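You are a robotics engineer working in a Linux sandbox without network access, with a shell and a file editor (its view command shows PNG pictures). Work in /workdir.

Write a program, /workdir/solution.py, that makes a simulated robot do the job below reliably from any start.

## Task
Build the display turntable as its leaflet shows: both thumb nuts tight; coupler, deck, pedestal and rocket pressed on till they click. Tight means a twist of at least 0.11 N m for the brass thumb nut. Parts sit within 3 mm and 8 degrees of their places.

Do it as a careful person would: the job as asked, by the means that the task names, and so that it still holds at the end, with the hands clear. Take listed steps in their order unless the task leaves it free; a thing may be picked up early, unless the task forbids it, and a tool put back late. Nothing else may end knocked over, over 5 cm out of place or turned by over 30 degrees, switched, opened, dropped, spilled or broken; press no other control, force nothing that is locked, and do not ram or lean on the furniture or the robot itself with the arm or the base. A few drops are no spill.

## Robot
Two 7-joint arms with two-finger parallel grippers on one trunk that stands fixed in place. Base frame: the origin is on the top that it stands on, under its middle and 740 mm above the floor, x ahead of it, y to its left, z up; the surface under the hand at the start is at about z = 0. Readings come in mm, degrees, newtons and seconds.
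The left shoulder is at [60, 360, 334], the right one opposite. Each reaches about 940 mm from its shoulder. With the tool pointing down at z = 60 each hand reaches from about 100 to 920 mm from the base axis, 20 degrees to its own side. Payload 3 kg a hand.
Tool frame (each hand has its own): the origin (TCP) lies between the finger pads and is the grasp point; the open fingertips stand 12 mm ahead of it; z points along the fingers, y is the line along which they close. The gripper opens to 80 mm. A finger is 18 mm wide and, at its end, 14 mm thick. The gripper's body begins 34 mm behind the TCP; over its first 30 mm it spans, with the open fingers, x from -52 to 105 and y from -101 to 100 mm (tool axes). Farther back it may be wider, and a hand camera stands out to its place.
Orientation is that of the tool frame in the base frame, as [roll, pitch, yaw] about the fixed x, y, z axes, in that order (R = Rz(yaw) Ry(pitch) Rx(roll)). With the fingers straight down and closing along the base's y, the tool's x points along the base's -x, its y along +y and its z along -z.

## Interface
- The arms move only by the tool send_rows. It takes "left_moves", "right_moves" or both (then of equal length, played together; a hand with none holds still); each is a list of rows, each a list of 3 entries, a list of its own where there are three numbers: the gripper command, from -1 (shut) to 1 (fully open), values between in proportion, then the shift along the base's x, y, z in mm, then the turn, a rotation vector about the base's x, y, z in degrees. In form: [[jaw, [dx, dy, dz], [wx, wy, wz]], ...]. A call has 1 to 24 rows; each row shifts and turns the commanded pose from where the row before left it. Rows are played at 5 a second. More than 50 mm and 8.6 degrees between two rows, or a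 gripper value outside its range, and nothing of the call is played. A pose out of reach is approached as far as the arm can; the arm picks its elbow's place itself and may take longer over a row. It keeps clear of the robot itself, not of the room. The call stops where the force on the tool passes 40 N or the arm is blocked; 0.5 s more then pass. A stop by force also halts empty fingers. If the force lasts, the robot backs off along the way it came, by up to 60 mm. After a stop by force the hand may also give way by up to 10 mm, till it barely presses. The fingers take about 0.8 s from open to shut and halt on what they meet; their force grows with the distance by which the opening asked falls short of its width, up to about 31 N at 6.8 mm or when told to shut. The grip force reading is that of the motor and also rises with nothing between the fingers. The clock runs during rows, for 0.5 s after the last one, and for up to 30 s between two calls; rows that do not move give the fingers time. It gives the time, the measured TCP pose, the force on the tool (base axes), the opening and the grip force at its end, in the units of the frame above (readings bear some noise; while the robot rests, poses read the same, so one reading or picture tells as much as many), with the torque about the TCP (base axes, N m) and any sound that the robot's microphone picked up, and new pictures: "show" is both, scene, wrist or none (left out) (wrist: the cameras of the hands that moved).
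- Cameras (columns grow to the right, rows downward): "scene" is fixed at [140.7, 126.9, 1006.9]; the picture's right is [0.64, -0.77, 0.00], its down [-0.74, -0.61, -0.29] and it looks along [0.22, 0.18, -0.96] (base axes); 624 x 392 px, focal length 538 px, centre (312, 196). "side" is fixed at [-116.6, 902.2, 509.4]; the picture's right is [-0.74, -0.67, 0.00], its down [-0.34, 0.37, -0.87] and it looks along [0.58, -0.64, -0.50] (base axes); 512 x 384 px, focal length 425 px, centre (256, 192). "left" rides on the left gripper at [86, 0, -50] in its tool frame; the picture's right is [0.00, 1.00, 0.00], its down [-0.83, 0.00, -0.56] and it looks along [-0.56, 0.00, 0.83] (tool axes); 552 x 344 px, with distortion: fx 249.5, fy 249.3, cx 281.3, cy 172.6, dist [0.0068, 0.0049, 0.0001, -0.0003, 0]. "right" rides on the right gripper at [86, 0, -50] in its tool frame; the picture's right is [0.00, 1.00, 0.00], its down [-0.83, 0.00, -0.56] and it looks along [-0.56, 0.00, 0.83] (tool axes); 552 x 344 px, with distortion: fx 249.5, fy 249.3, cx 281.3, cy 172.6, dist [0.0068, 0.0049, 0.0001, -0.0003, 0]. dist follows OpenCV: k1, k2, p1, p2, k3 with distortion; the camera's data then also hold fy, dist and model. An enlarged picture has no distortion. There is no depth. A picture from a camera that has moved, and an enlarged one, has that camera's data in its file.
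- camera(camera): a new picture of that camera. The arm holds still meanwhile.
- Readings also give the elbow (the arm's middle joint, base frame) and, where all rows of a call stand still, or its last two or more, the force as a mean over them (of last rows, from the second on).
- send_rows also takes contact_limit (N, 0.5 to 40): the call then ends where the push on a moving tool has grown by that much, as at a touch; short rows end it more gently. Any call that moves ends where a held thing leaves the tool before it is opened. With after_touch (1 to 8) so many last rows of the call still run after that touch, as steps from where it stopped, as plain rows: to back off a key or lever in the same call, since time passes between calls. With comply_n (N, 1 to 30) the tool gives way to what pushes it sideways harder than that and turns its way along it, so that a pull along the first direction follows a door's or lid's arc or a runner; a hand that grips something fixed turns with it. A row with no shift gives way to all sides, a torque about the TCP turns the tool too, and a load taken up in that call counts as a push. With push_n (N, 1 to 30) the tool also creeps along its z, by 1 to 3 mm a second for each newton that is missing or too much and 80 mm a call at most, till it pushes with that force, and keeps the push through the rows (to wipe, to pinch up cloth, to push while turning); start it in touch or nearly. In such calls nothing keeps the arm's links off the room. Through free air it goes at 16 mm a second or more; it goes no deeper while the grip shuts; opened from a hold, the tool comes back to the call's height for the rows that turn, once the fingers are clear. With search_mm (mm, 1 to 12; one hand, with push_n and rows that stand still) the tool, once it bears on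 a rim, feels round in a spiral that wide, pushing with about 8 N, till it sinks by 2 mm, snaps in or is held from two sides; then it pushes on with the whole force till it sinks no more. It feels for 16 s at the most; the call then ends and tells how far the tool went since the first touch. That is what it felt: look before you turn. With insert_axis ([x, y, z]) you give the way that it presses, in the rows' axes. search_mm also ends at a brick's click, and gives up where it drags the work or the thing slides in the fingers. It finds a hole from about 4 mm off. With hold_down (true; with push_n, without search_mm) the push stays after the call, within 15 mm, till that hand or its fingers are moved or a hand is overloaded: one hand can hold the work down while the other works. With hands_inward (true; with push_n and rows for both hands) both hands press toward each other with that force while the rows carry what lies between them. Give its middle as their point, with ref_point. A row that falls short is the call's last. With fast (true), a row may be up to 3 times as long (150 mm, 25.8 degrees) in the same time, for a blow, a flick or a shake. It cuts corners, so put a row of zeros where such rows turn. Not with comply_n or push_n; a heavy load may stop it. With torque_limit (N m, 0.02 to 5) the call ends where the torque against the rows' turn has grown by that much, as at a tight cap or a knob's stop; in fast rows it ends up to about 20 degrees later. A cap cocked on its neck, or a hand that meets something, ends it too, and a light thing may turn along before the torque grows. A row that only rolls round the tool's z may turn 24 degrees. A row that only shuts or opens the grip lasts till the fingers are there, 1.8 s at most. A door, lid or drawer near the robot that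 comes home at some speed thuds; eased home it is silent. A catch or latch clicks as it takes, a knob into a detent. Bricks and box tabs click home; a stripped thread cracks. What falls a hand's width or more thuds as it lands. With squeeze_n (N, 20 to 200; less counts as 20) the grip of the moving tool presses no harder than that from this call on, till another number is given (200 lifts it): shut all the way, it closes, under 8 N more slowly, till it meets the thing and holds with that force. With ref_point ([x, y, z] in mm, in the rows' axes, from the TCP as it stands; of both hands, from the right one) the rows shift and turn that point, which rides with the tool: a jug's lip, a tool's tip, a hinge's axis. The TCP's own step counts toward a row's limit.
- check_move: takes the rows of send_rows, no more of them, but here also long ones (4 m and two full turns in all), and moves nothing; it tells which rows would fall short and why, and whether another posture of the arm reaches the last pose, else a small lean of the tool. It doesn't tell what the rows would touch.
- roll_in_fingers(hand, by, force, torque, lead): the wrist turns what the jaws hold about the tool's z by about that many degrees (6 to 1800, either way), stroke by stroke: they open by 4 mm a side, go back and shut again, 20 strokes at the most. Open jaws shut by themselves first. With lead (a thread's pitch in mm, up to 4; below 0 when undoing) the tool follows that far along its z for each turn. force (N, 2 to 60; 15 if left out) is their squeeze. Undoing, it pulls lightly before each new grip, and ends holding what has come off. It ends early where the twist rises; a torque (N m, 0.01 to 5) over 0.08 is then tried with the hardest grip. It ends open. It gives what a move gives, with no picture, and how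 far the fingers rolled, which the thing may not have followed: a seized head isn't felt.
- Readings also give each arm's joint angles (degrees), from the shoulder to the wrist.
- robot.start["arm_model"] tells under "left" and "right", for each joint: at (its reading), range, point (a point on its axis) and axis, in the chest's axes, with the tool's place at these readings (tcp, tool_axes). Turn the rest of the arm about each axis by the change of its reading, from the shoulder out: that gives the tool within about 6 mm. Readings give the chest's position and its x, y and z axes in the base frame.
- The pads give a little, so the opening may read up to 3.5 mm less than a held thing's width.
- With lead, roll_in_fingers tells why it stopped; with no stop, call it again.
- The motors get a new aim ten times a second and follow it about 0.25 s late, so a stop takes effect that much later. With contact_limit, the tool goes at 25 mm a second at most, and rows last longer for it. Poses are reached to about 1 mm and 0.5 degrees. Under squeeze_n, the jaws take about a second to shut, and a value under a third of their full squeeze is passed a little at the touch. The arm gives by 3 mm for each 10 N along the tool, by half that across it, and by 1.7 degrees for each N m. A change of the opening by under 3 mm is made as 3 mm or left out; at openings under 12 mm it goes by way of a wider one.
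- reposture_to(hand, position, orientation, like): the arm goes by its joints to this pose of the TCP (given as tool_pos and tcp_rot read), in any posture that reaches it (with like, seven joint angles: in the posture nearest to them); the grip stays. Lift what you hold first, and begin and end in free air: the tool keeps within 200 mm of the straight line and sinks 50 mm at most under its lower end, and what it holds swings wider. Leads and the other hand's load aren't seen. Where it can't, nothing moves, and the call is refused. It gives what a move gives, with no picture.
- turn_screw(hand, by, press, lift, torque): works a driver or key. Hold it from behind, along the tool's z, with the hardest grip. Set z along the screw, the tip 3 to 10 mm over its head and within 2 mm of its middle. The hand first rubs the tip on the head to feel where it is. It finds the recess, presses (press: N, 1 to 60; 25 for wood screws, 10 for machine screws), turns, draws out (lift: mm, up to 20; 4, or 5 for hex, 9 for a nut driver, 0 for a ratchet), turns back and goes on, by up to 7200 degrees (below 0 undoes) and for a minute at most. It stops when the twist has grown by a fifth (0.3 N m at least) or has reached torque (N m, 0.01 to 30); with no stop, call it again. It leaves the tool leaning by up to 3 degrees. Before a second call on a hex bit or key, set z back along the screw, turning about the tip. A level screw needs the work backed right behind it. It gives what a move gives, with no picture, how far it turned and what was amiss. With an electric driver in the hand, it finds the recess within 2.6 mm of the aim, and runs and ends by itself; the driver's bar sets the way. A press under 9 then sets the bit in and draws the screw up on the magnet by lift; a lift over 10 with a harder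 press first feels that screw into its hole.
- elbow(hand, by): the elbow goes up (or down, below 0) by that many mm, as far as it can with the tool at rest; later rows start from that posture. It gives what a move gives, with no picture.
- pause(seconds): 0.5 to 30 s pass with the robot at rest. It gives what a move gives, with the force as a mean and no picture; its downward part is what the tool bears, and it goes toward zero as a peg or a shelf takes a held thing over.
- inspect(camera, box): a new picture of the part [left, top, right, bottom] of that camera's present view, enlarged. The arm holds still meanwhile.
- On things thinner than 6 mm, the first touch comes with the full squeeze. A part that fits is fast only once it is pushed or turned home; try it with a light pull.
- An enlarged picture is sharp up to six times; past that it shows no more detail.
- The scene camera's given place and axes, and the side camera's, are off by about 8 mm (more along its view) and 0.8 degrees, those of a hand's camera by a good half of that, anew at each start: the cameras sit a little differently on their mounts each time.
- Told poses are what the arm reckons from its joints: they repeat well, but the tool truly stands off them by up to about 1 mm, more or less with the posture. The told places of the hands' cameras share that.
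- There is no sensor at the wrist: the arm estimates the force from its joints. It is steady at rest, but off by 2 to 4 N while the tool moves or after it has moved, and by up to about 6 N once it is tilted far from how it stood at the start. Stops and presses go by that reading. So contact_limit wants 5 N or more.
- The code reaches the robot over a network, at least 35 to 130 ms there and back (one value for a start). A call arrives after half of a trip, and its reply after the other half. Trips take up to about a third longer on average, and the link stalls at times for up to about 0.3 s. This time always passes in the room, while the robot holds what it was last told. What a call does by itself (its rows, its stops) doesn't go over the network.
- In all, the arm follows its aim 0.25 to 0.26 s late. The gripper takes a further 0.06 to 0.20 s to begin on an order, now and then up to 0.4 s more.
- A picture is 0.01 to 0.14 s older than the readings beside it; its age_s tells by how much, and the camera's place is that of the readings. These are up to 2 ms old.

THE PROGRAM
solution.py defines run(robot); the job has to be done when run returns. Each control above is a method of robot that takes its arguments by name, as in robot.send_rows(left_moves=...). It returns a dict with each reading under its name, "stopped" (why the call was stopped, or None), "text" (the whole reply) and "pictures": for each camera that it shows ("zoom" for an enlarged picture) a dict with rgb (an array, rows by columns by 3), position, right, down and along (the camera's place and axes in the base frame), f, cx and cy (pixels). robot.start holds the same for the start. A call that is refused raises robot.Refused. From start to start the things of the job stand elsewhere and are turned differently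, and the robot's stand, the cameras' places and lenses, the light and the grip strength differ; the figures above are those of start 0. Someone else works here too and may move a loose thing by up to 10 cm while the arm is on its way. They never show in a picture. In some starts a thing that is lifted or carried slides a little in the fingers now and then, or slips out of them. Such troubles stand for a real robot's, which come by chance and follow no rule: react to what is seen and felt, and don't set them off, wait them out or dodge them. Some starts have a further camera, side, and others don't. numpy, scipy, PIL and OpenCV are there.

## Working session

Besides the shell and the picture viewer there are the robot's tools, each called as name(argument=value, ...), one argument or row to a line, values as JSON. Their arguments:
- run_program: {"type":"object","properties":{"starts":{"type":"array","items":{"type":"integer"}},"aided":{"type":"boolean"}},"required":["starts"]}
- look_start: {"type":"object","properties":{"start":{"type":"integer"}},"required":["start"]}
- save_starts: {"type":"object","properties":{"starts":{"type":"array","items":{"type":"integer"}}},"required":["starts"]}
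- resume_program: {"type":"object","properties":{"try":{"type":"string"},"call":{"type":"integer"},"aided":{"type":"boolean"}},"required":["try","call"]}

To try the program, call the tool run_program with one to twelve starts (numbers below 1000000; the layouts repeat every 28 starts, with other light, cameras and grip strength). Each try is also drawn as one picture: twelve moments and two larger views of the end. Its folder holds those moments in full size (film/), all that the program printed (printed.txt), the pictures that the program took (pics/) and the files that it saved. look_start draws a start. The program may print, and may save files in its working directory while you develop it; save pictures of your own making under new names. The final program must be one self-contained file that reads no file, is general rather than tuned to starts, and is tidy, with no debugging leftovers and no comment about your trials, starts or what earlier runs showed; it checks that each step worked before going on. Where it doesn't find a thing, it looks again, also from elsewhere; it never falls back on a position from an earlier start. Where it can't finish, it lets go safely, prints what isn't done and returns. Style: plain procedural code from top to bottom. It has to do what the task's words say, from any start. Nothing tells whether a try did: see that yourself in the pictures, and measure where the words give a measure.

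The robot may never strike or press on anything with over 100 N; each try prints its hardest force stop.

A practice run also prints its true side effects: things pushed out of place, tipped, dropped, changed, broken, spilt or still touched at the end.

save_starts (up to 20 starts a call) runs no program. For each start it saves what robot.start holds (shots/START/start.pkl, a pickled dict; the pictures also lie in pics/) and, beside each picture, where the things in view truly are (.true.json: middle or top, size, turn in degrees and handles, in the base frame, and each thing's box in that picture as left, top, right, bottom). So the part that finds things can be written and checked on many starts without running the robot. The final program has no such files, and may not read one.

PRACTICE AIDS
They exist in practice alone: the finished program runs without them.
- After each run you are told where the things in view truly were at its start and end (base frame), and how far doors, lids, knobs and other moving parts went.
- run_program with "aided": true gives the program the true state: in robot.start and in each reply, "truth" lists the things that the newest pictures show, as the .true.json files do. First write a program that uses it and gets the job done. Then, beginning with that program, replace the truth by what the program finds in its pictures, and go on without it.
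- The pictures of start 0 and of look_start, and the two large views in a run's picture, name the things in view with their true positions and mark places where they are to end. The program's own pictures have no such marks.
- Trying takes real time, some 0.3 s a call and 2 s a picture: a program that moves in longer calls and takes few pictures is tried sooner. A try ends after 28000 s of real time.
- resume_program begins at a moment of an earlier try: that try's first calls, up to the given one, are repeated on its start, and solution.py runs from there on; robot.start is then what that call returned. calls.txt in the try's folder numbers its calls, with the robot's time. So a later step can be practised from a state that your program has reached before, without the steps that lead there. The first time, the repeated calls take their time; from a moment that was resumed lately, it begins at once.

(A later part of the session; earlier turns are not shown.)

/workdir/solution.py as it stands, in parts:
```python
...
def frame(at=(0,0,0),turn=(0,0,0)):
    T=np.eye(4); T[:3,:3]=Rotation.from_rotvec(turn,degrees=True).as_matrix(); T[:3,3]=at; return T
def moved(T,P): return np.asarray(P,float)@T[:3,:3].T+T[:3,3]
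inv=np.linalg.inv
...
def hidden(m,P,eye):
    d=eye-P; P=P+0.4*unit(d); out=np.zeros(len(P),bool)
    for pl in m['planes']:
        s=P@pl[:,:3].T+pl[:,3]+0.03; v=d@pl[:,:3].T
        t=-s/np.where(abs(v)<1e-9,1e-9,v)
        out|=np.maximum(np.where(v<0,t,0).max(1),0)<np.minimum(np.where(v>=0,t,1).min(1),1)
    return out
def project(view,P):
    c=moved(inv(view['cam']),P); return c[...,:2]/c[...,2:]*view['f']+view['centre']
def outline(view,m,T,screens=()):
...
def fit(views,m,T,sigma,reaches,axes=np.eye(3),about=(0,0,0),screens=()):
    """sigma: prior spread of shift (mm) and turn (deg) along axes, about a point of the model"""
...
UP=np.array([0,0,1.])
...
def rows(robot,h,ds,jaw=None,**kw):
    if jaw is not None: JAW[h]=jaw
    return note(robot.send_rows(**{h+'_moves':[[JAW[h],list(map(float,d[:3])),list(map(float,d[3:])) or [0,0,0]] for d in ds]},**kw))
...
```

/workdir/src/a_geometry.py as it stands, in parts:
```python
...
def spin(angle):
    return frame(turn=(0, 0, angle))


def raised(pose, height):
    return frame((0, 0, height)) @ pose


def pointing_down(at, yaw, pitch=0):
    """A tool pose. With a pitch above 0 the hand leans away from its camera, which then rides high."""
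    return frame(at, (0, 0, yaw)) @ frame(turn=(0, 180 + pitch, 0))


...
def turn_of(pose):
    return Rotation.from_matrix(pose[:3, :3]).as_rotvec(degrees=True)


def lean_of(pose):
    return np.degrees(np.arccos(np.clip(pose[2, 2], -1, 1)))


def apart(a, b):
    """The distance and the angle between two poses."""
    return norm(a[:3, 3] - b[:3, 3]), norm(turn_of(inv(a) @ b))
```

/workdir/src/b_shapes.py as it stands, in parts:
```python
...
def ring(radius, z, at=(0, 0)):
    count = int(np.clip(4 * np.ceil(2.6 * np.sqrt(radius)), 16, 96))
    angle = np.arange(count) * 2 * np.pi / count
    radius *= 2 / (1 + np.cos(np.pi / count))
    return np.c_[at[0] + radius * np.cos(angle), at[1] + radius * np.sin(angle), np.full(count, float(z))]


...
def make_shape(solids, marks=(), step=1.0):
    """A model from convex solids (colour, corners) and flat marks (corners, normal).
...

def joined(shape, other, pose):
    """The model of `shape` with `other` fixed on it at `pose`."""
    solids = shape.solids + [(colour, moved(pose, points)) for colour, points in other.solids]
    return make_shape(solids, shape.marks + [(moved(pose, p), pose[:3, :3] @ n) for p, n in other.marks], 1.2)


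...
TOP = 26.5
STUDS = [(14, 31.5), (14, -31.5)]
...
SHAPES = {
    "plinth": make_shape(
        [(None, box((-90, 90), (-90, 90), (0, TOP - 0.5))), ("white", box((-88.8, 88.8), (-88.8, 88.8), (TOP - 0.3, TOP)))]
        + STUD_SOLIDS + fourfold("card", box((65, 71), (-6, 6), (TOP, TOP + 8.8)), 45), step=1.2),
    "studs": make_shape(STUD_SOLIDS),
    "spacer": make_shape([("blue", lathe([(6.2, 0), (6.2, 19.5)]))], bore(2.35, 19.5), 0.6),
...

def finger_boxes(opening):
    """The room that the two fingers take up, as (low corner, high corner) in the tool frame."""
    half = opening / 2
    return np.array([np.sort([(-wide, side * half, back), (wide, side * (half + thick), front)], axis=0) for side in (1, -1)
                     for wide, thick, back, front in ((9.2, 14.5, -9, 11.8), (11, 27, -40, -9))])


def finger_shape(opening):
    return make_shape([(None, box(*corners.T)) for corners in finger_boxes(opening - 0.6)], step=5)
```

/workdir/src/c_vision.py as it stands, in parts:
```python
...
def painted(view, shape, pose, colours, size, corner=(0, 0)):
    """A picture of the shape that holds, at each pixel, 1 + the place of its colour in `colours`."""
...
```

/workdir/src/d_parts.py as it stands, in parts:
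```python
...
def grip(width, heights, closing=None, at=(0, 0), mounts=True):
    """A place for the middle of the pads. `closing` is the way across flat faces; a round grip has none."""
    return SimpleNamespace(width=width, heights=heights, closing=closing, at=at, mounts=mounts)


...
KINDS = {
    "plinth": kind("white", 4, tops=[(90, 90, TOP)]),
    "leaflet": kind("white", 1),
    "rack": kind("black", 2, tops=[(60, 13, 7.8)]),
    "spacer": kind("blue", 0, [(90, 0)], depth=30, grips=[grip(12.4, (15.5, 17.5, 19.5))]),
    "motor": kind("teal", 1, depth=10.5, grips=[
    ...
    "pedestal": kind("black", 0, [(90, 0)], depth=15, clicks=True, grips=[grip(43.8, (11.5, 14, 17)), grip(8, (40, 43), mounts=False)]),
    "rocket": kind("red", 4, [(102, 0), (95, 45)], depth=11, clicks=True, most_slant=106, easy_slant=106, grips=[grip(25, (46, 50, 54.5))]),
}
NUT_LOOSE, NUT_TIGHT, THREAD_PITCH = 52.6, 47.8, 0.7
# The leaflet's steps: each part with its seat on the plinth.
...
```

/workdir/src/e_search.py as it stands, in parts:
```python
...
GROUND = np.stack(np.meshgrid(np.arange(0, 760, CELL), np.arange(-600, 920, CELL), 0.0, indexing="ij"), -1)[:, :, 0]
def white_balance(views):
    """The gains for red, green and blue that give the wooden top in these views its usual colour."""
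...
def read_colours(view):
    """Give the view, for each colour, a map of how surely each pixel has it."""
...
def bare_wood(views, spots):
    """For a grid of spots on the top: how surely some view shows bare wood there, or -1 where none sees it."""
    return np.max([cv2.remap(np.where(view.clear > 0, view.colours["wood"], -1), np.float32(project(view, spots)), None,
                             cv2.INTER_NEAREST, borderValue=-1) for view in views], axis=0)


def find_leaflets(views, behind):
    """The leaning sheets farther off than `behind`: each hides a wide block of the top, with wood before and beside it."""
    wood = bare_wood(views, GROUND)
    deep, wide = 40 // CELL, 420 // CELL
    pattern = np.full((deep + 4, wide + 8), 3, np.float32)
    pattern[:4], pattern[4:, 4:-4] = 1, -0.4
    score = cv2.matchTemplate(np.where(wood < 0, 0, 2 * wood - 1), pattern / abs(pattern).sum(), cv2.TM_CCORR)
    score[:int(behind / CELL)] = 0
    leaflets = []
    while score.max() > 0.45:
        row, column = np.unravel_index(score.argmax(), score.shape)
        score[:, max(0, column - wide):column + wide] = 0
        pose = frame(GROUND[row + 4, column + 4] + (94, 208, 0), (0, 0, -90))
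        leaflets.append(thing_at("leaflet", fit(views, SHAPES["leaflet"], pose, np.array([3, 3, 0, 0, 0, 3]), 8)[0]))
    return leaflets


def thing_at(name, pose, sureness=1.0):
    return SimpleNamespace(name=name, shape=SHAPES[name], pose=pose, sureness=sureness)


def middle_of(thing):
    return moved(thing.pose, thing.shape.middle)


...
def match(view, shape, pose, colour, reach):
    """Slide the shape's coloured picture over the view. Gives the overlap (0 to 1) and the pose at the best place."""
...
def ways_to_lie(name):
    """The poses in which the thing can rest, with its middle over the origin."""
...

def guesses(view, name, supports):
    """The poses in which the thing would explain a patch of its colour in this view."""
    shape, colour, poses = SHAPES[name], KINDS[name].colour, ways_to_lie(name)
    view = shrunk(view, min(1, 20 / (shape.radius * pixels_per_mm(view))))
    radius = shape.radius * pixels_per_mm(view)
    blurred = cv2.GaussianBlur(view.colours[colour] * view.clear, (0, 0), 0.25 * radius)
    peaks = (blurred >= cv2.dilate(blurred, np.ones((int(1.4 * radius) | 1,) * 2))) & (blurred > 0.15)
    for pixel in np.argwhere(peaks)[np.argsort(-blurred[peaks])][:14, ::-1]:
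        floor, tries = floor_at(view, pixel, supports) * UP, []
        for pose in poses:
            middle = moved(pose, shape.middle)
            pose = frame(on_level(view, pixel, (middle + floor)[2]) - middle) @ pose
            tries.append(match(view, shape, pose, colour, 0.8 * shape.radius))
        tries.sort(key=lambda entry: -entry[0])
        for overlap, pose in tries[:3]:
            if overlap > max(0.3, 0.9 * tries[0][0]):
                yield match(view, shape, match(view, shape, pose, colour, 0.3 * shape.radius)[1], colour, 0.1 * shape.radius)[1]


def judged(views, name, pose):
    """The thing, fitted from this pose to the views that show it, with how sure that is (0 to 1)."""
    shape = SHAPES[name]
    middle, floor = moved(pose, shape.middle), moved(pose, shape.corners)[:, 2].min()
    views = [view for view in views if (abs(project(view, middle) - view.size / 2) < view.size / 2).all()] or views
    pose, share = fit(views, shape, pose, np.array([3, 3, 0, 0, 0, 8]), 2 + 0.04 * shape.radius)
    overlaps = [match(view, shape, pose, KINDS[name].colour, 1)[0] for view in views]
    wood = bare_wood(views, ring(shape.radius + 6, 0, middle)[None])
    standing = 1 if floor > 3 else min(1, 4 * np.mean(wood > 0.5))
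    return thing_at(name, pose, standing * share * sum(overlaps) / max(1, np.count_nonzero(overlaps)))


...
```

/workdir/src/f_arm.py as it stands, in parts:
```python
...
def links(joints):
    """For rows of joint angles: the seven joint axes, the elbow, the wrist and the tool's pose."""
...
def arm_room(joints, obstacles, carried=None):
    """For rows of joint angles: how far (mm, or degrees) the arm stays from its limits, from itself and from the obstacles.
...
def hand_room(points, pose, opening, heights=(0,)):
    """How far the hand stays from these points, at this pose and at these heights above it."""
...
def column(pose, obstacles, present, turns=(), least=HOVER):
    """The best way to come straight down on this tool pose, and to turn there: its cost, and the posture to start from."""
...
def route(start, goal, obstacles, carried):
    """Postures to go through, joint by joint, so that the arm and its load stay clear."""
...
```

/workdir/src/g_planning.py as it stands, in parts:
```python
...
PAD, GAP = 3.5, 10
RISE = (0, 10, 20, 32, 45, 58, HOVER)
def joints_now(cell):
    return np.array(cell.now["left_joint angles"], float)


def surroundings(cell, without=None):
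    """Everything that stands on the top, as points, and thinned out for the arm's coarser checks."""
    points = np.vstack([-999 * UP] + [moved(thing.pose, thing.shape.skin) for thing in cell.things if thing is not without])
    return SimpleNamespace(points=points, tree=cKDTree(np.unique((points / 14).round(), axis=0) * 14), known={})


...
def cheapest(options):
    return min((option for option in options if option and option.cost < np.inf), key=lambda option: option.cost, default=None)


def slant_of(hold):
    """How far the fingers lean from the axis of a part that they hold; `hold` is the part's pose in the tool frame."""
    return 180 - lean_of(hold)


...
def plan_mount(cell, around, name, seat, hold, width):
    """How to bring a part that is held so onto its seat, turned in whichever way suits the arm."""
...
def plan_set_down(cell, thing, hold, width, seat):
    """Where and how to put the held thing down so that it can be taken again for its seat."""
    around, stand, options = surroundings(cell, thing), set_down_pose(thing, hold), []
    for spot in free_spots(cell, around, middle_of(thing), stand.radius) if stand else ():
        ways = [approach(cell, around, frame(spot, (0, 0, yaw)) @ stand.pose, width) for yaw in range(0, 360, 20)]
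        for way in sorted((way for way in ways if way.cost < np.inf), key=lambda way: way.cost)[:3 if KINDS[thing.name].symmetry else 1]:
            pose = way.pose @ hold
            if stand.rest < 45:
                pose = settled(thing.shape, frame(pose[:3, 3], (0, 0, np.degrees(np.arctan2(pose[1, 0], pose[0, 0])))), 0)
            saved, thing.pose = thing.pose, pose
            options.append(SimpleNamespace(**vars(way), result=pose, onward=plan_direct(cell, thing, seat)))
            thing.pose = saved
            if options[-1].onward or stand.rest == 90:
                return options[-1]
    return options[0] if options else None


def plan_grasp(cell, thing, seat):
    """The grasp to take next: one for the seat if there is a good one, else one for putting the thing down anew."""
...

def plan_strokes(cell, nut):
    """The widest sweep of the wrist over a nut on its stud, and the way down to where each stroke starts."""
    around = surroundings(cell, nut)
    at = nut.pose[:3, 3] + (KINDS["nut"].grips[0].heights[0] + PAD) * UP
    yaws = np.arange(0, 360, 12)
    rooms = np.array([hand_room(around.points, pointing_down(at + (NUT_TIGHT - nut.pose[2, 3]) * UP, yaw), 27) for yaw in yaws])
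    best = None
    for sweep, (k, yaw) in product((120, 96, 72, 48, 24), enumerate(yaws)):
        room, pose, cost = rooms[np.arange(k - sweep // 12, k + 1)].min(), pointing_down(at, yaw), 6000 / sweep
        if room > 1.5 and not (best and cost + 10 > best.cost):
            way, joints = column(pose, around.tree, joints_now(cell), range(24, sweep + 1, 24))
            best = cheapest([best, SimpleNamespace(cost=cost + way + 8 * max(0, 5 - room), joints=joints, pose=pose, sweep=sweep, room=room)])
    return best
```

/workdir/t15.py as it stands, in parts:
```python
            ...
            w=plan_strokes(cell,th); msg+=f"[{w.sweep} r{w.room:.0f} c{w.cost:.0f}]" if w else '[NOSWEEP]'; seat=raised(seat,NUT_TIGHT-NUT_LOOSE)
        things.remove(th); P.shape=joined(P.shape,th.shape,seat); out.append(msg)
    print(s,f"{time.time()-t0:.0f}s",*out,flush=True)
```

```bash
cd /workdir && python - <<'EOF'
import re
s=open('src/e_search.py').read()
s=s.replace("pattern[:4], pattern[4:, 4:-4] = 1, -0.4","pattern[:4], pattern[4:, 4:-4] = 1, -0.8")
s=s.replace('''def thing_at(name, pose, sureness=1.0):
    return SimpleNamespace(name=name, shape=SHAPES[name], pose=pose, sureness=sureness)
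''','''def thing_at(name, pose, sureness=1.0, shape=None):
    return SimpleNamespace(name=name, shape=shape or SHAPES[name], pose=pose, sureness=sureness)
''')
s=s.replace('''def guesses(view, name, supports):
    """The poses in which the thing would explain a patch of its colour in this view."""
    shape, colour, poses = SHAPES[name], KINDS[name].colour, ways_to_lie(name)
''','''def guesses(view, name, shape, supports):
    """The thing in those poses in which it would explain a patch of its colour in this view."""
    colour, poses = KINDS[name].colour, ways_to_lie(name)
''')
s=s.replace('''                yield match(view, shape, match(view, shape, pose, colour, 0.3 * shape.radius)[1], colour, 0.1 * shape.radius)[1]
''','''                for reach in (0.3, 0.1):
                    pose = match(view, shape, pose, colour, reach * shape.radius)[1]
                yield thing_at(name, pose, overlap, shape)
''')
a=s.index('def judged'); 
s=s[:a]+'''def judged(views, thing):
    """The thing, fitted anew to the views that show it, with how sure that is (0 to 1)."""
    shape, known, middle = thing.shape, KINDS[thing.name], middle_of(thing)
    views = [view for view in views if (abs(project(view, middle) - view.size / 2) < view.size / 2).all()] or views
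    turn = 8 if known.symmetry or abs(thing.pose[2, 2]) < 0.99 else 0
    pose, share = fit(views, shape, thing.pose, np.array([3, 3, 0, 0, 0, turn]), 2 + 0.04 * shape.radius)
    overlaps = [match(view, shape, pose, known.colour, 1)[0] for view in views]
    wood = bare_wood(views, ring(shape.radius + 6, 0, middle)[None])
    standing = 1 if moved(pose, shape.corners)[:, 2].min() > 3 else min(1, 4 * np.mean(wood > 0.5))
    return thing_at(thing.name, pose, standing * share * sum(overlaps) / max(1, np.count_nonzero(overlaps)), shape)


def explained(view, thing, others):
    """Whether the others already account for most of the coloured patch where the thing is seen."""
    own, *taken = (painted(view, each.shape, each.pose, [KINDS[thing.name].colour], view.size) for each in [thing, *others])
    taken = cv2.dilate(np.max([0 * own, *taken], axis=0), np.ones((3, 3)))
    return taken[own > 0].sum() >= 0.55 * own.sum()


def detect(views, shapes, known=()):
    """The things of these kinds (name: shape) that the views show besides the known ones, the surest first."""
    found = [(judged([view], guess), view) for name, shape in shapes.items() for view in views
             for guess in guesses(view, name, shape, known) if not explained(view, guess, known)]
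    things = []
    for thing, view in sorted(found, key=lambda entry: -entry[0].sureness):
        if thing.sureness > 0.2 and not explained(view, thing, [*known, *things]):
            things.append(judged(views, thing))
    return sorted([thing for thing in things if thing.sureness > 0.2], key=lambda thing: -thing.sureness)


def in_sight(view, thing, others):
    """Whether the view would show nearly all of the thing."""
    points = moved(thing.pose, thing.shape.corners)
    clear = cv2.remap(view.clear, np.float32(project(view, points))[None], None, cv2.INTER_NEAREST)[0] > 0
    for other in others:
        if other is not thing and clear.mean() > 0.85:
            clear &= ~hidden(other.shape, moved(inv(other.pose), points + 0.5 * UP), moved(inv(other.pose), view.camera[:3, 3]))
    return clear.mean() > 0.85
'''
open('src/e_search.py','w').write(s)
s=open('src/b_shapes.py').read()
s=s.replace('''def joined(shape, other, pose):
    """The model of `shape` with `other` fixed on it at `pose`."""
    solids = shape.solids + [(colour, moved(pose, points)) for colour, points in other.solids]
    return make_shape(solids, shape.marks + [(moved(pose, p), pose[:3, :3] @ n) for p, n in other.marks], 1.2)
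''','''def joined(pieces):
    """One model of several pieces, each given as (shape, pose)."""
    return make_shape([(colour, moved(pose, points)) for shape, pose in pieces for colour, points in shape.solids],
                      [(moved(pose, points), pose[:3, :3] @ normal) for shape, pose in pieces for points, normal in shape.marks], 1.2)
''')
s=s.replace("}\n\n\n\ndef finger_boxes","}\n\n\ndef finger_boxes")
open('src/b_shapes.py','w').write(s)
s=open('src/d_parts.py').read()
s=s.replace("most_slant=106, easy_slant=106","most_slant=62, easy_slant=62")
open('src/d_parts.py','w').write(s)
s=open('t15.py').read()
s=s.replace("joined(P.shape,th.shape,seat)","joined([(P.shape,np.eye(4)),(th.shape,seat)])")
open('t15.py','w').write(s)
EOF
cat > src/h_motion.py <<'EOF'


# ---------------------------------------------------------------- moving

STILL = (0, 0, 0)
WIDE_OPEN = 80
PARKING_PLACE = (400, -500, 425)


def call(cell, control, **arguments):
    """Use one of the robot's controls, keep what it reads and hears, and notice a part that has got away."""
    try:
        reply = getattr(cell.robot, control)(**arguments)
    except cell.robot.Refused as refusal:
        raise RuntimeError(f"{control} was refused: {refusal}") from refusal
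    cell.now.update(reply)
    cell.heard += reply["text"].partition("heard:")[2].partition("\n")[0]
    cell.at_rest = control in ("pause", "inspect")
    log_call(cell, control, arguments, reply)  #dbg
    if cell.held and ("left the tool" in reply["text"] or cell.now["left_opening"] < cell.held.grip.width - 4.5):
        name, cell.held, cell.stale = cell.held.name, None, True
        raise RuntimeError(f"the {name} has slipped out of the fingers")
    return reply


def tool_now(cell, hand="left"):
    turn = Rotation.from_euler("xyz", cell.now[hand + "_tcp_rot"], degrees=True)
    return frame(cell.now[hand + "_tool_pos"], turn.as_rotvec(degrees=True))


def row(opening, shift=STILL, turn=STILL):
    return [float(np.clip(opening / 40 - 1, -1, 1)), [float(v) for v in shift], [float(v) for v in turn]]


def play(cell, rows, **options):
    """Play these rows with the left hand; tells whether it was not stopped."""
    return not any(call(cell, "send_rows", left_moves=rows[k:k + 24], **options)["stopped"] for k in range(0, len(rows), 24))


def set_jaws(cell, opening):
    if abs(opening - cell.opening) > 1:
        cell.opening = opening
        play(cell, [row(opening)])


def move(cell, pose, step=30, touch=None):
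    """Go straight to the pose; with `touch`, stop at a push of so many newtons. Tells whether the hand got there."""
    shift, turn = pose[:3, 3] - cell.aim[:3, 3], turn_of(pose @ inv(cell.aim))
    count = int(max(norm(shift) / step, norm(turn) / 7)) + 1
    played = play(cell, [row(cell.opening, shift / count, turn / count)] * count, **({"contact_limit": touch} if touch else {}))
    distance, angle = apart(tool_now(cell), pose)
    arrived = played and distance < 3 and angle < 2.5
    cell.aim = pose if arrived else tool_now(cell)
    log("   off aim", vec(tool_now(cell) @ inv(frame(pose[:3, 3]) @ frame(turn=turn_of(pose))))[3:], tool_now(cell)[:3, 3] - pose[:3, 3], arrived)  #dbg
    return arrived


def push(cell, force, **options):
    """Bear straight down with this force."""
    play(cell, [row(cell.opening)] * 4, push_n=force, insert_axis=[0, 0, -1], **options)
    cell.aim = tool_now(cell)


def load_points(cell):
    """A few points of what the hand holds, in the tool frame."""
    if not cell.held:
        return np.zeros((0, 3))
    corners = cell.held.shape.corners
    return moved(cell.held.hold, corners[::max(1, len(corners) // 24)])


def travel(cell, goal):
    """Take the arm through free air to this posture."""
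    for joints in route(joints_now(cell), goal, surroundings(cell).tree, load_points(cell)):
        pose = links(joints[None])[3][0]
        orientation = Rotation.from_matrix(pose[:3, :3]).as_euler("xyz", degrees=True)
        call(cell, "reposture_to", hand="left", position=pose[:3, 3].tolist(), orientation=orientation.tolist(), like=joints.tolist())
        distance, angle = apart(tool_now(cell), pose)
        cell.aim = pose if distance < 3 else tool_now(cell)
        if distance > 20 or angle > 10:
            raise RuntimeError("the arm has stopped short")


def hover_over(cell, way):
    cell.goal = way.pose
    travel(cell, way.joints)
    if not move(cell, raised(way.pose, HOVER)):
        raise RuntimeError("the hand can't get over its goal")


def rise(cell, least=0):
    """Go straight up, by at least so much, and to the height for travelling."""
    height = max(least, TRAVEL_HEIGHT - cell.aim[2, 3])
    if height > 3:
        move(cell, raised(cell.aim, height), step=20)


def park_right_hand(cell):
    """Take the right hand, which is not needed, up and out of the way."""
    shift = PARKING_PLACE - tool_now(cell, "right")[:3, 3] - 90 * UP
    count = int(norm(shift) / 40) + 1
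    call(cell, "send_rows", right_moves=[row(WIDE_OPEN, 30 * UP)] * 3)
    call(cell, "send_rows", right_moves=[row(WIDE_OPEN, shift / count)] * count)
EOF
cat > src/i_looking.py <<'EOF'


# ---------------------------------------------------------------- looking with the left hand's camera

# Where the camera stands to look over the whole top; each search goes on to the next list.
STATIONS = [[(370, y, 470) for y in (660, 420, 180, -60)], [(440, y, 430) for y in (-120, 90, 300, 510, 720)],
            [(330, y, 520) for y in (760, 530, 280, 40)]]
SURVEY_BOXES = [(138, 0, 414, 184), (138, 160, 414, 344)]
FINGER_BOX, FINGER_OPENING = (120, 170, 440, 344), 50


def take_view(cell, box=None):
    """A picture from the hand at rest: of this part of what its camera sees, or of all."""
    if not cell.at_rest:
        call(cell, "pause", seconds=0.5)
    box = [int(side) for side in ((0, 0, *cell.lens.size) if box is None else box)]
    picture, tool = call(cell, "inspect", camera="left", box=box)["pictures"]["zoom"], tool_now(cell)
    screens = [(finger_shape(cell.now["left_opening"]), tool)] + ([(cell.held.shape, tool @ cell.held.hold)] if cell.held else [])
    return SimpleNamespace(
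        tool=tool, camera=tool @ cell.mount, f=picture["f"], centre=np.array([picture["cx"], picture["cy"]]) - 0.5, screens=screens,
        size=np.array(picture["rgb"].shape[1::-1]), image=cv2.GaussianBlur(np.float32(picture["rgb"]), (0, 0), 0.8) * cell.gains)


def close_view(cell, point, radius):
    """An enlarged picture of what lies within this radius of the point."""
    lens, seen = cell.lens, moved(inv(tool_now(cell) @ cell.mount), point)
    depth = max(seen[2], 40)
    half = lens.size / 2 * np.clip(2 * radius * lens.f / depth / lens.size[1], 1 / 6, 1)
    middle = np.clip(seen[:2] / depth * lens.f + lens.centre, half, lens.size - half)
    return take_view(cell, np.r_[middle - half, middle + half])


def point_camera(cell, target, distance, pitch=10, yaw=0):
    """Bring the camera this far from the target, with the hand as near to this yaw as the arm allows."""
    tree, options = surroundings(cell).tree, []
    for turn, farther in product((0, 30, -30, 60, -60, 90, -90), (0, 60)):
        pose = pointing_down(STILL, yaw + turn, pitch)
        pose[:3, 3] = target - moved(pose @ cell.mount, (distance + farther) * UP)
        cost, joints = column(pose, tree, joints_now(cell), least=0)
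        if cost < np.inf and arm_room(joints[None], tree, load_points(cell))[0] > -3:
            options.append(SimpleNamespace(cost=cost + abs(turn) + farther, joints=joints))
    if not options:
        raise RuntimeError("the camera can't be brought to where it would see")
    travel(cell, cheapest(options).joints)


def go_to_station(cell, station):
    point_camera(cell, station * (1 - UP), station[2], pitch=34)


def survey(cell):
    """Pictures of the whole top, from other places than the last time."""
    views, cell.surveys = [], cell.surveys + 1
    for station in STATIONS[(cell.surveys - 1) % len(STATIONS)]:
        go_to_station(cell, station)
        if not cell.held:
            set_jaws(cell, WIDE_OPEN)
        views += [take_view(cell, box) for box in SURVEY_BOXES]
    for view in views:
        read_colours(view)
    return views


def finger_marks(opening):
    """The lines on the fingers that face the camera: each tip, and both borders of the light side."""
    lines = [((3, 10.8), (8.5, 10.8)), ((9.55, 7), (9.55, -5)), ((14.35, 6), (14.35, -4))]
    marks = [(np.array([(8.75, side * (opening / 2 + y), z) for y, z in line]), np.array([1.0, 0, 0])) for line in lines for side in (1, -1)]
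    return make_shape([(None, box((0, 1), (0, 1), (-101, -100)))], marks, 0.4)


def find_fingers(view, opening):
    """How far the dark fingertips stand, in the view, from where the camera's mount puts them."""
    dark_then_light = ([((y, 9.9), (y, 11.9)) for y in np.linspace(3, 8.5, 6)] + [((8.8, z), (10.3, z)) for z in np.linspace(-5, 7, 6)]
                       + [((6, z), (13, z)) for z in (-4, 1, 6)])
    steps, brightness, score = np.arange(-14, 14.1, 0.5), np.log(view.image.mean(2) + 6), 0
    shifts = box(steps, steps, steps)
    for pair, side in product(dark_then_light, (1, -1)):
        pixels = [project(view, moved(view.tool, shifts + (8.75, side * (opening / 2 + y), z))) for y, z in pair]
        dark, light = (brightness[tuple(np.int32(np.clip(each + 0.5, 0, view.size - 1)).T[::-1])] for each in pixels)
        score = score + np.clip(light - dark, -0.6, 0.6)
    return shifts[score.argmax()]


def calibrate_on_fingers(cell, view, shift=STILL):
    """Correct the camera's mount so that the fingers are seen where they are; gives how well they match."""
    view.camera, view.screens = view.tool @ cell.mount, []
    pose, share = fit([view], finger_marks(cell.now["left_opening"]), view.tool @ frame(shift), np.array([1.5, 1.5, 1.5, 0, 0, 0.7]), 1.2,
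                      view.tool[:3, :3], STILL)
    log("fingers", vec(inv(view.tool) @ pose), share); shot("fingers", view, [(finger_marks(cell.now["left_opening"]), pose)])  #dbg
    if share > 0.4:
        cell.mount = inv(pose) @ view.camera
    return share


def prepare_camera(cell):
    """Set the camera's colours by the wooden top, and its place on the hand by the fingers."""
    for station in (STATIONS[0][2], STATIONS[0][1], STATIONS[1][2]):
        go_to_station(cell, station)
        set_jaws(cell, FINGER_OPENING)
        cell.gains = cell.gains * white_balance([take_view(cell)])
        view = take_view(cell, FINGER_BOX)
        if calibrate_on_fingers(cell, view, find_fingers(view, cell.now["left_opening"])) > 0.4:
            return
    raise RuntimeError("the hand's camera doesn't show the fingers")


def level_camera(cell):
    """Turn the camera's mount till the plinth, seen from close by, lies level."""
    view = close_view(cell, moved(cell.plinth.pose, TOP * UP), 110)
    set_jaws(cell, FINGER_OPENING)
    fingers = take_view(cell, FINGER_BOX)
    for _ in range(2):
        view.camera = view.tool @ cell.mount
        pose, share = fit([view], cell.plinth.shape, cell.plinth.pose, np.array([6, 6, 3, 1, 1, 2]), 6)
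        eye, tilt = view.camera[:3, 3], np.degrees(np.cross(pose[:3, 2], UP))
        log("level", vec(pose), share)  #dbg
        if share < 0.5 or norm(tilt) > 2:
            raise RuntimeError("the plinth doesn't show clearly")
        levelling = frame(eye, tilt) @ frame(-eye)
        cell.mount, cell.plinth.pose = inv(view.tool) @ levelling @ view.camera, levelling @ pose
        calibrate_on_fingers(cell, fingers)


def find_plinth(cell, views):
    """Find the plinth in the survey, then look closely for its exact pose and for which way round it stands."""
    plinth = cell.plinth
    for found in detect(views, {"plinth": plinth.shape})[:2]:
        plinth.pose = found.pose
        point_camera(cell, moved(plinth.pose, TOP * UP), 270)
        view = take_view(cell)
        plinth.pose = fit([view], plinth.shape, plinth.pose, np.array([6, 6, 3, 0, 0, 3]), 10)[0]
        view = close_view(cell, moved(plinth.pose, TOP * UP), 110)
        fits = [fit([view], plinth.shape, plinth.pose @ spin(turn), np.array([2, 2, 2, 0.5, 0.5, 1]), 3) for turn in (0, 90, 180, 270)]
        pose, share = max(fits, key=lambda entry: entry[1])
        plinth.pose = frame(turn=np.degrees(np.cross(pose[:3, 2], UP))) @ pose
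        plinth.pose[:3, 3] = pose[:3, 3]
        log("plinth", vec(plinth.pose), [round(s, 2) for _, s in fits], true_of(cell, plinth)); shot("plinth", view, [(plinth.shape, pose)])  #dbg
        if share > 0.45:
            return
    raise RuntimeError("the plinth is not to be seen")


def track_plinth(cell):
    """Bring the plinth's pose up to date from where the hand is; tells whether it was seen about where it had been."""
    plinth, view = cell.plinth, take_view(cell)
    pose, share = fit([view], plinth.shape, plinth.pose, np.array([4, 4, 0.7, 0, 0, 3]), 6)
    log("track", vec(pose), round(share, 2), true_of(cell, plinth)); shot("track", view, [(plinth.shape, pose)])  #dbg
    if share > 0.4:
        plinth.pose = pose
    return share > 0.4


def refresh(cell, views):
    """Bring what is known of the loose things up to date with these views."""
    for thing in [thing for thing in cell.things if thing.name not in ("plinth", "leaflet")]:
        showing = [view for view in views if in_sight(view, thing, cell.things)]
        if showing:
            seen = judged(showing, thing)
            thing.pose, thing.sureness = seen.pose, seen.sureness
            log_thing("lost" if seen.sureness < 0.2 else "kept", cell, thing)  #dbg
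    cell.things = [thing for thing in cell.things if thing.sureness > 0.2]
    wanted = [step.name for step in cell.steps if not step.turns]
    for names in ({"rack"} | {"deck"} & set(wanted), set(wanted) - {"deck"}):
        for thing in detect(views, {name: SHAPES[name] for name in sorted(names)}, cell.things):
            if thing.sureness > 0.35 or sum(other.name == thing.name for other in cell.things) < wanted.count(thing.name):
                cell.things.append(thing)
                log_thing("new", cell, thing)  #dbg


def take_stock(cell, views):
    """Work out from a survey where everything stands, and where the top is bare."""
    for view in views:
        view.camera = view.tool @ cell.mount
    cell.things = [cell.plinth] + (find_leaflets(views, cell.plinth.pose[0, 3] + 90) or [t for t in cell.things if t.name == "leaflet"])
    log("leaflets", [vec(t.pose) for t in cell.things[1:]])  #dbg
    refresh(cell, views)
    cell.wood, cell.stale = np.float32(bare_wood(views, GROUND)), False
    log_missing(cell)  #dbg


def look_over(cell):
    views = survey(cell)
    find_plinth(cell, views)
    if not cell.level:
        level_camera(cell)
        cell.level = True
    take_stock(cell, views)


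def look_around(cell):
    """Open the fingers, if there is room, and see what lies under the hand."""
    if not cell.held and hand_room(surroundings(cell).points, cell.aim, WIDE_OPEN) > 4:
        set_jaws(cell, WIDE_OPEN)
    view = take_view(cell)
    read_colours(view)
    refresh(cell, [view])
    shot("around", view, [(t.shape, t.pose) for t in cell.things])  #dbg


def measure_hold(cell):
    """See how the part really sits in the fingers; tells whether it was seen there."""
    part = cell.held
    view = close_view(cell, moved(tool_now(cell) @ part.hold, part.shape.middle), 1.2 * part.shape.radius)
    view.screens, pads = view.screens[:1], moved(inv(part.hold), PAD * UP)
    loose, grooved = np.array([2, 0.3, 2, 0.7, 4, 1.5]), np.array([0.4, 0.3, 2, 0.4, 0.7, 3 if KINDS[part.name].symmetry else 0])

    def fitted(slide, spread):
        return fit([view], part.shape, view.tool @ slide @ part.hold, spread, 2.5, view.tool[:3, :3], pads)

    pose, share = fitted(np.eye(4), loose if part.grip.closing or slant_of(part.hold) > 5 else grooved)
    if share < 0.55:
        slides = [frame((x, 0, z + PAD), (0, turn, 0)) @ frame(-PAD * UP) for x, z, turn in product((0, 4, -4), (0, 4, 8, -3), (0, 12, -12))]
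        other, best = max((fitted(slide, loose) for slide in slides), key=lambda entry: entry[1])
        pose, share = (other, best) if best > share + 0.08 else (pose, share)
    log("hold", part.name, vec(inv(view.tool) @ pose @ inv(part.hold)), round(share, 2)); shot("hold", view, [(part.shape, pose)])  #dbg
    if share > 0.3:
        part.hold = inv(view.tool) @ pose
    return share > 0.3


def sharpen_on(cell, seat, radius):
    """Shift the plinth's pose till what lies round this seat matches exactly."""
    plinth = cell.plinth
    view = close_view(cell, moved(plinth.pose @ seat, STILL), radius)
    pose, share = fit([view], plinth.shape, plinth.pose, np.array([0.7, 0.7, 0, 0, 0, 0]), 1.5)
    log("sharpen", (pose - plinth.pose)[:3, 3], round(share, 2)); shot("sharpen", view, [(plinth.shape, pose), *view.screens[1:]])  #dbg
    if share > 0.4:
        plinth.pose = pose


def seen_on_seat(cell, name, seat, heights):
    """The pose of a part on or above its seat, or None if it isn't to be seen there from any side."""
    shape, plinth = SHAPES[name], cell.plinth
    for yaw in (None, 0, 90, -90):
        if yaw is not None:
            rise(cell)
            point_camera(cell, moved(plinth.pose @ seat, shape.middle), 220, yaw=yaw)
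        if track_plinth(cell):
            view = close_view(cell, moved(plinth.pose @ seat, shape.middle + np.mean(heights) * UP), 1.2 * shape.radius + 0.5 * max(heights))
            spread = np.array([0.4, 0.4, 2, 0, 0, 4 if KINDS[name].symmetry else 0])
            under = joined([(SHAPES["plinth"], np.eye(4))] + [(SHAPES[other], at) for other, at in cell.built if apart(at, seat)[0] > 1 or other != name])
            fits = [fit([view], shape, raised(plinth.pose @ seat, height), spread, 2, screens=[(under, plinth.pose)]) for height in heights]
            pose, share = max(fits, key=lambda entry: entry[1])
            log("seen", name, vec(inv(plinth.pose @ seat) @ pose), [round(s, 2) for _, s in fits], true_of(cell, thing_at(name, pose))); shot("seen", view, [(shape, pose)], [(under, plinth.pose)])  #dbg
            if share > 0.4:
                return pose
    return None
EOF
cat > src/j_handling.py <<'EOF'


# ---------------------------------------------------------------- handling the parts

def choose(cell, step):
    """A loose part for this step and the grasp for it; the top is searched again if none is known."""
    for _ in range(len(STATIONS)):
        if cell.stale:
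            look_over(cell)
        for thing in sorted((thing for thing in cell.things if thing.name == step.name), key=lambda thing: -thing.sureness):
            grasp = plan_grasp(cell, thing, step.seat)
            log_thing(f"plan {grasp and (round(grasp.cost), grasp.direct, vec(grasp.pose), grasp.joints.round())}", cell, thing)  #dbg
            if grasp:
                return thing, grasp
        cell.stale = True
    raise RuntimeError(f"no {step.name} is to be seen where the hand could take it")


def still_there(cell, thing, grasp):
    """Look at the thing from above. Gives the tool pose for the grasp, or None if the thing or its neighbours have moved."""
    hold = inv(grasp.pose) @ thing.pose
    look_around(cell)
    view = close_view(cell, middle_of(thing), 1.2 * thing.shape.radius + 8)
    read_colours(view)
    seen = judged([view], thing)
    thing.pose, thing.sureness = seen.pose, seen.sureness
    log_thing("close", cell, thing); shot("close", view, [(thing.shape, thing.pose)])  #dbg
    cell.things = [other for other in cell.things if other is not thing] + [thing] * (thing.sureness > 0.3)
    pose = thing.pose @ inv(hold)
    distance, angle = apart(pose, grasp.pose)
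    room = hand_room(surroundings(cell, thing).points, pose, grasp.grip.width + GAP, RISE)
    return pose if thing.sureness > 0.3 and distance < 12 and angle < 15 and room > 0.8 else None


def pick_up(cell, step):
    """Take a part for this step; tells whether it is held so that it can go straight onto its seat."""
    for _ in range(5):
        thing, grasp = choose(cell, step)
        hover_over(cell, grasp)
        pose = still_there(cell, thing, grasp)
        if pose is not None:
            break
        rise(cell)
    else:
        raise RuntimeError(f"the {step.name} is never where it was seen")
    set_jaws(cell, grasp.grip.width + GAP)
    if not (move(cell, raised(pose, 45)) and move(cell, pose, step=5, touch=9)) and apart(tool_now(cell), pose)[0] > 2.5:
        raise RuntimeError(f"something is in the way of the fingers at the {step.name}")
    set_jaws(cell, 0)
    if not -3.6 < cell.now["left_opening"] - grasp.grip.width < 1.5:
        set_jaws(cell, grasp.grip.width + GAP)
        raise RuntimeError(f"the fingers have not closed on the {step.name} as they should")
    cell.things = [other for other in cell.things if other is not thing]
    cell.held = SimpleNamespace(**vars(thing), grip=grasp.grip, hold=inv(pose) @ thing.pose)
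    move(cell, raised(cell.aim, 12), step=5)
    rise(cell, HOVER - 12)
    return grasp.direct


def let_go(cell):
    """Open the fingers and draw the hand up off the part."""
    width, cell.held = cell.held.grip.width, None
    set_jaws(cell, width + GAP - 3)
    move(cell, raised(cell.aim, 20), step=7)
    move(cell, raised(cell.aim, HOVER - 20))


def set_down(cell, step):
    """Put the held part on a bare spot of the top."""
    part = cell.held
    for _ in range(4):
        measure_hold(cell)
        way = plan_set_down(cell, part, part.hold, part.grip.width, step.seat)
        if not way:
            break
        log("set down", vec(way.pose), way.joints.round(), bool(way.onward))  #dbg
        hover_over(cell, way)
        look_around(cell)
        points = surroundings(cell).points
        nearest = norm(points[:, :2] - moved(way.result, part.shape.middle)[:2], axis=1).min()
        if nearest > way.radius + 3 and hand_room(points, way.pose, part.grip.width + GAP, RISE) > 0.8:
            move(cell, raised(way.pose, 15))
            move(cell, raised(way.pose, -3), step=2, touch=6)
            let_go(cell)
            cell.things.append(thing_at(part.name, way.result))
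            look_around(cell)
            return rise(cell)
        rise(cell)
    raise RuntimeError(f"there is no place to put the {part.name} down")


def hover_over_seat(cell, step):
    """Bring the held part over its seat, wherever the plinth now stands; gives the seat, turned as suits the arm."""
    part = cell.held
    for _ in range(3):
        way = plan_mount(cell, surroundings(cell), part.name, step.seat, part.hold, part.grip.width)
        if not way:
            break
        log("mount", vec(way.pose), way.joints.round(), round(way.cost))  #dbg
        hover_over(cell, way)
        if not measure_hold(cell) or slant_of(part.hold) > KINDS[part.name].most_slant + 6:
            break
        if not track_plinth(cell):
            rise(cell)
            look_over(cell)
        else:
            pose = cell.plinth.pose @ way.seat @ inv(part.hold)
            distance, angle = apart(pose, way.pose)
            if distance < 15 and angle < 10 and hand_room(surroundings(cell).points, pose, part.grip.width + GAP - 3, RISE) > 0.5:
                return way.seat
            rise(cell)
    raise RuntimeError(f"the {part.name} can't be brought to its seat as it is held")


def press_on(cell, seat):
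    """Lower the held part onto its seat and push it home."""
    part, known = cell.held, KINDS[cell.held.name]

    def above(height):
        return raised(cell.plinth.pose @ seat @ inv(part.hold), height)

    def gap():
        return tool_now(cell)[2, 3] - above(0)[2, 3]

    for _ in range(3):
        move(cell, above(known.depth + 22))
        move(cell, above(known.depth + 7), step=5, touch=9)
        measure_hold(cell)
        track_plinth(cell)
        sharpen_on(cell, raised(seat, known.depth), max(24, part.shape.radius))
        move(cell, above(known.depth + 2.5), step=5)
        cell.heard = ""
        move(cell, above(-1.5), step=2, touch=7)
        log("gap", round(gap(), 1), "of", known.depth)  #dbg
        if gap() > known.depth - 2:
            push(cell, 8, search_mm=3)
            log("gap after search", round(gap(), 1))  #dbg
        for force in (8, 14, 22, 30, 30) if known.clicks else (8, 14):
            if gap() < known.depth - 2 and not ("snap" in cell.heard if known.clicks else gap() < 1.2):
                push(cell, force)
                log("gap at", force, round(gap(), 1), cell.heard)  #dbg
        if gap() < known.depth - 2:
            return
    raise RuntimeError(f"the {part.name} doesn't go onto its seat")


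def rebuild_model(cell):
    cell.plinth.shape = joined([(SHAPES["plinth"], np.eye(4))] + [(SHAPES[name], seat) for name, seat in cell.built])


def install(cell, step):
    """Fetch a part, take it anew if need be, put it on its seat, and see that it sits there."""
    known = KINDS[step.name]
    for _ in range(4):
        if pick_up(cell, step):
            break
        set_down(cell, step)
    else:
        raise RuntimeError(f"there is no grasp that brings the {step.name} to its seat")
    seat = hover_over_seat(cell, step)
    press_on(cell, seat)
    clicked = "snap" in cell.heard
    let_go(cell)
    if hand_room(surroundings(cell).points, cell.aim, WIDE_OPEN) > 4:
        set_jaws(cell, WIDE_OPEN)
    cell.built.append((step.name, seat))
    rebuild_model(cell)
    pose = seen_on_seat(cell, step.name, seat, np.arange(0, known.depth + 3, 3))
    if pose is None or apart(pose, cell.plinth.pose @ seat)[0] > 2.2 or known.clicks and not clicked:
        cell.built.pop()
        rebuild_model(cell)
        cell.stale = pose is None
        cell.things += [] if pose is None else [thing_at(step.name, pose, 2)]
        raise RuntimeError(f"the {step.name} is not home on its seat")
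    rise(cell)


def nut_height(cell, seat):
    """How far the nut on this stud still stands above the motor's ear."""
    pose = seen_on_seat(cell, "nut", seat, (-4.5, -2.5, 0))
    if pose is None:
        raise RuntimeError("the nut is not to be seen on its stud")
    return pose[2, 3] - cell.plinth.pose[2, 3] - NUT_TIGHT


def tighten(cell, step):
    """Spin the nut down its stud, then turn it till the wrist feels it tight."""
    number = next(k for k, (name, seat) in enumerate(cell.built) if name == "nut" and norm((seat - step.seat)[:2, 3]) < 1)
    seat = cell.built[number][1]
    way = plan_strokes(cell, cell.plinth.pose @ seat)
    if not way:
        raise RuntimeError("the fingers have no room to turn the nut")
    log("strokes", way.sweep, vec(way.pose), way.joints.round(), way.room)  #dbg
    hold = inv(way.pose) @ cell.plinth.pose @ seat
    hover_over(cell, way)
    set_jaws(cell, WIDE_OPEN)
    height = nut_height(cell, seat)
    if apart(cell.aim, raised(way.pose, HOVER))[0] > 1:
        hover_over(cell, way)
    sharpen_on(cell, seat, 24)
    seat = raised(seat, NUT_TIGHT - seat[2, 3])
    start = cell.plinth.pose @ seat @ inv(hold)
    set_jaws(cell, NUT_OPENING)
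    if not (move(cell, raised(start, 30)) and move(cell, raised(start, height), step=4, touch=9)):
        raise RuntimeError("something is in the way of the fingers at the nut")
    count, sink = way.sweep // 24, THREAD_PITCH * way.sweep / 360
    stroke = [row(0), *[row(0, turn=-24 * UP)] * count, row(NUT_OPENING), *[row(NUT_OPENING, -sink / count * UP, 24 * UP)] * count]
    strokes = max(0, int((height - 0.9) / sink))
    if not play(cell, stroke * strokes):
        cell.aim = tool_now(cell)
        raise RuntimeError("the hand was stopped while it spun the nut")
    height, stops = height - strokes * sink, 0
    for _ in range(int(1500 / way.sweep)):
        reply = call(cell, "roll_in_fingers", hand="left", by=min(way.sweep, 110), force=60, torque=NUT_TORQUE, lead=THREAD_PITCH)
        cell.aim, height = tool_now(cell), max(0, height - sink)
        stops = stops + 1 if "twist" in (reply["stopped"] or "") else 0
        if stops == 2:
            break
        move(cell, raised(start, height))
    move(cell, raised(cell.aim, 20), step=7)
    move(cell, raised(start, HOVER))
    set_jaws(cell, WIDE_OPEN)
    height = nut_height(cell, seat)
    cell.built[number] = "nut", raised(seat, max(0, height) * (height > 1))
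    rebuild_model(cell)
    if stops < 2 or height > 1.2:
        raise RuntimeError("the nut has not come tight")
    rise(cell)


def recover(cell, step):
    """Get the hand free and empty after something has gone wrong."""
    if not cell.held:
        set_jaws(cell, max(cell.opening, cell.now["left_opening"] + GAP - 3) if cell.opening == 0 else cell.opening)
    move(cell, raised(cell.aim, 10), step=4)
    rise(cell)
    if cell.held:
        set_down(cell, step)


def run(robot):
    lens = robot.start["pictures"]["left"]
    camera = frame(lens["position"], Rotation.from_matrix(np.c_[lens["right"], lens["down"], lens["along"]]).as_rotvec(degrees=True))
    plinth = thing_at("plinth", frame((0, 0, -999)))
    cell = SimpleNamespace(
        robot=robot, now=dict(robot.start), heard="", at_rest=True, opening=WIDE_OPEN, held=None, goal=np.eye(4), failed=[],
        lens=SimpleNamespace(f=lens["f"], centre=np.array([lens["cx"], lens["cy"]]), size=np.array(lens["rgb"].shape[1::-1])),
        gains=np.ones(3, np.float32), level=False, surveys=0, stale=True, plinth=plinth, things=[plinth], built=[], steps=list(STEPS))
    cell.aim, cell.mount = tool_now(cell), inv(tool_now(cell)) @ camera
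    park_right_hand(cell)
    prepare_camera(cell)
    troubled = False
    while cell.steps and len(cell.failed) < 8:
        step = cell.steps[0]
        log("=====", step.name, step.turns, cell.now["time"])  #dbg
        try:
            if troubled:
                recover(cell, step)
            (tighten if step.turns else install)(cell, step)
            cell.steps, cell.failed, troubled = cell.steps[1:], [], False
        except RuntimeError as trouble:
            print(f"Trouble: {trouble}.")
            log("TROUBLE", trouble)  #dbg
            cell.failed, troubled = cell.failed + [cell.goal], True
    print("Not done: " + ", ".join(step.name for step in cell.steps) if cell.steps else "The turntable is built.")
EOF
python - <<'EOF'
s=open('/workdir/src/d_parts.py').read()
a=s.index('NUT_LOOSE, NUT_TIGHT')
s=s[:a]+'''NUT_LOOSE, NUT_TIGHT, THREAD_PITCH, NUT_OPENING, NUT_TORQUE = 52.6, 47.8, 0.7, 24, 0.2


def steps_for(name, seats, turns=False):
    return [SimpleNamespace(name=name, seat=seat, turns=turns) for seat in seats]


# The leaflet's steps: each part with its seat on the plinth. The first nut is tried again once the second is tight.
NUT_SEATS = [frame((*stud, NUT_LOOSE)) for stud in STUDS]
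STEPS = (steps_for("spacer", [frame((*stud, TOP)) for stud in STUDS]) + steps_for("motor", [frame((14, 0, 28))])
         + steps_for("nut", NUT_SEATS) + steps_for("nut", NUT_SEATS + NUT_SEATS[:1], turns=True)
         + steps_for("post", [spin(45 + 90 * k) @ frame((68, 0, 26.8), (0, 0, 90)) for k in range(4)])
         + steps_for("coupler", [frame((0, 0, 55))]) + steps_for("deck", [frame((0, 0, 68.7))])
         + steps_for("pedestal", [frame((0, 0, 72.5))]) + steps_for("rocket", [frame((0, 0, 102.4))]))
'''
open('/workdir/src/d_parts.py','w').write(s)
s=open('/workdir/src/g_planning.py').read()
s=s.replace('''def plan_strokes(cell, nut):
    """The widest sweep of the wrist over a nut on its stud, and the way down to where each stroke starts."""
    around = surroundings(cell, nut)
    at = nut.pose[:3, 3] + (KINDS["nut"].grips[0].heights[0] + PAD) * UP
''','''def plan_strokes(cell, nut):
    """The widest sweep of the wrist over the nut at this pose, and the way down to where each stroke starts."""
    around = surroundings(cell)
    at = nut[:3, 3] + (KINDS["nut"].grips[0].heights[0] + PAD) * UP
''').replace("(NUT_TIGHT - nut.pose[2, 3])","(NUT_TIGHT - nut[2, 3])")
s=s.replace("options.append(SimpleNamespace(**vars(way), result=pose, onward=","options.append(SimpleNamespace(**vars(way), result=pose, radius=stand.radius, onward=")
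open('/workdir/src/g_planning.py','w').write(s)
EOF
cat > src/y_debug.py <<'EOF'


import time as _time, pickle as _pickle, os as _os
np.set_printoptions(precision=2, suppress=True, linewidth=250)
_D = SimpleNamespace(log=None, n=0, truth=[], calls=0, t0=_time.time())
def vec(T): return np.r_[T[:3, 3], turn_of(T)]
def log(*a):
    if _D.log is None: _D.log = open('log.txt', 'w')
    print(*a, file=_D.log, flush=True)
def log_call(cell, control, arguments, reply):
    _D.calls += 1
    if reply.get('truth') and reply.get('pictures'): _D.truth = reply['truth']; _D.all = getattr(_D, 'all', {}); _D.all.update({(t['name'], tuple(t['centre'])): t for t in reply['truth']})
    if control in ('pause', 'inspect'): return
    n = cell.now; opts = {k: v for k, v in arguments.items() if k in ('contact_limit', 'push_n', 'search_mm', 'by')}
    extra = '; '.join(l[:110] for l in reply['text'].split('\n') if not l.startswith(('left_', 'right_', 'chest', 'time', 'left j', 'right j')))
    like = f" dq {np.abs(np.array(arguments['like']) - n['left_joint angles']).max():.0f} dp {np.array(n['left_tool_pos']) - arguments['position']}" if 'like' in arguments else ''
    log(f"  #{_D.calls} t{n['time']} r{_time.time() - _D.t0:.0f} {control[:4]}{len(arguments.get('left_moves', ''))}{opts or ''} {n['left_tool_pos']} {n['left_tcp_rot']} F{n['left_ft_force']} w{n['left_opening']} g{n['left_grip_force']}{like} {extra}")
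def true_of(cell, thing):
    m = middle_of(thing); c = [(norm(m[:2] - t['centre'][:2]), k) for k, t in enumerate(_D.truth) if t['name'].endswith(thing.name)]
    if not c: return 'T?'
    t = _D.truth[min(c)[1]]
    return f"T{t['centre']} y{t.get('yaw')} t{t.get('tilt')} d{min(c)[0]:.1f}"
def log_thing(what, cell, thing):
    if what == 'kept': return
    log(what, thing.name, middle_of(thing), f"lean {lean_of(thing.pose):.0f} yaw {np.degrees(np.arctan2(thing.pose[1, 1], thing.pose[0, 1])) - 90:.0f} sure {thing.sureness:.2f}", true_of(cell, thing) if what[:4] != 'plan' else '')
def log_missing(cell):
    log('stock', sorted(f"{t.name}:{t.sureness:.2f}" for t in cell.things))
def shot(name, view, items, screens=()):
    _D.n += 1; _os.makedirs('dbg', exist_ok=True)
    im = np.uint8(np.clip(view.image, 0, 255))[:, :, ::-1].copy()
    for m, T in items:
        for a in outline(view, m, T, screens)[1]: im[int(a[1] + 0.5), int(a[0] + 0.5)] = (255, 0, 255)
    cv2.imwrite(f'dbg_{_D.calls:04d}_{name}.jpg', im, [cv2.IMWRITE_JPEG_QUALITY, 88])
    if name in ('hold', 'seen', 'close', 'sharpen'):
        _pickle.dump(dict(view={k: v for k, v in vars(view).items() if k in ('tool', 'camera', 'f', 'centre', 'size')}, poses=[T for _, T in items], call=_D.calls), open(f'dbg_{_D.calls:04d}_{name}.pkl', 'wb'))
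EOF
sed -i "s/_D.n += 1; _os.makedirs('dbg', exist_ok=True)/_D.n += 1/" src/y_debug.py
cat > build.sh <<'EOF'
#!/bin/bash
# ./build.sh -> solution.py with logging; ./build.sh final -> the tidy one
if [ "$1" = final ]; then cat src/[a-x]_*.py | grep -v '#dbg$' > solution.py; else cat src/[a-y]_*.py > solution.py; fi
python -m py_compile solution.py && wc -l solution.py
EOF
chmod +x build.sh; ./build.sh; python -m pyflakes solution.py 2>&1 | head
```

```text
1541 solution.py
python3.13: No module named pyflakes
```

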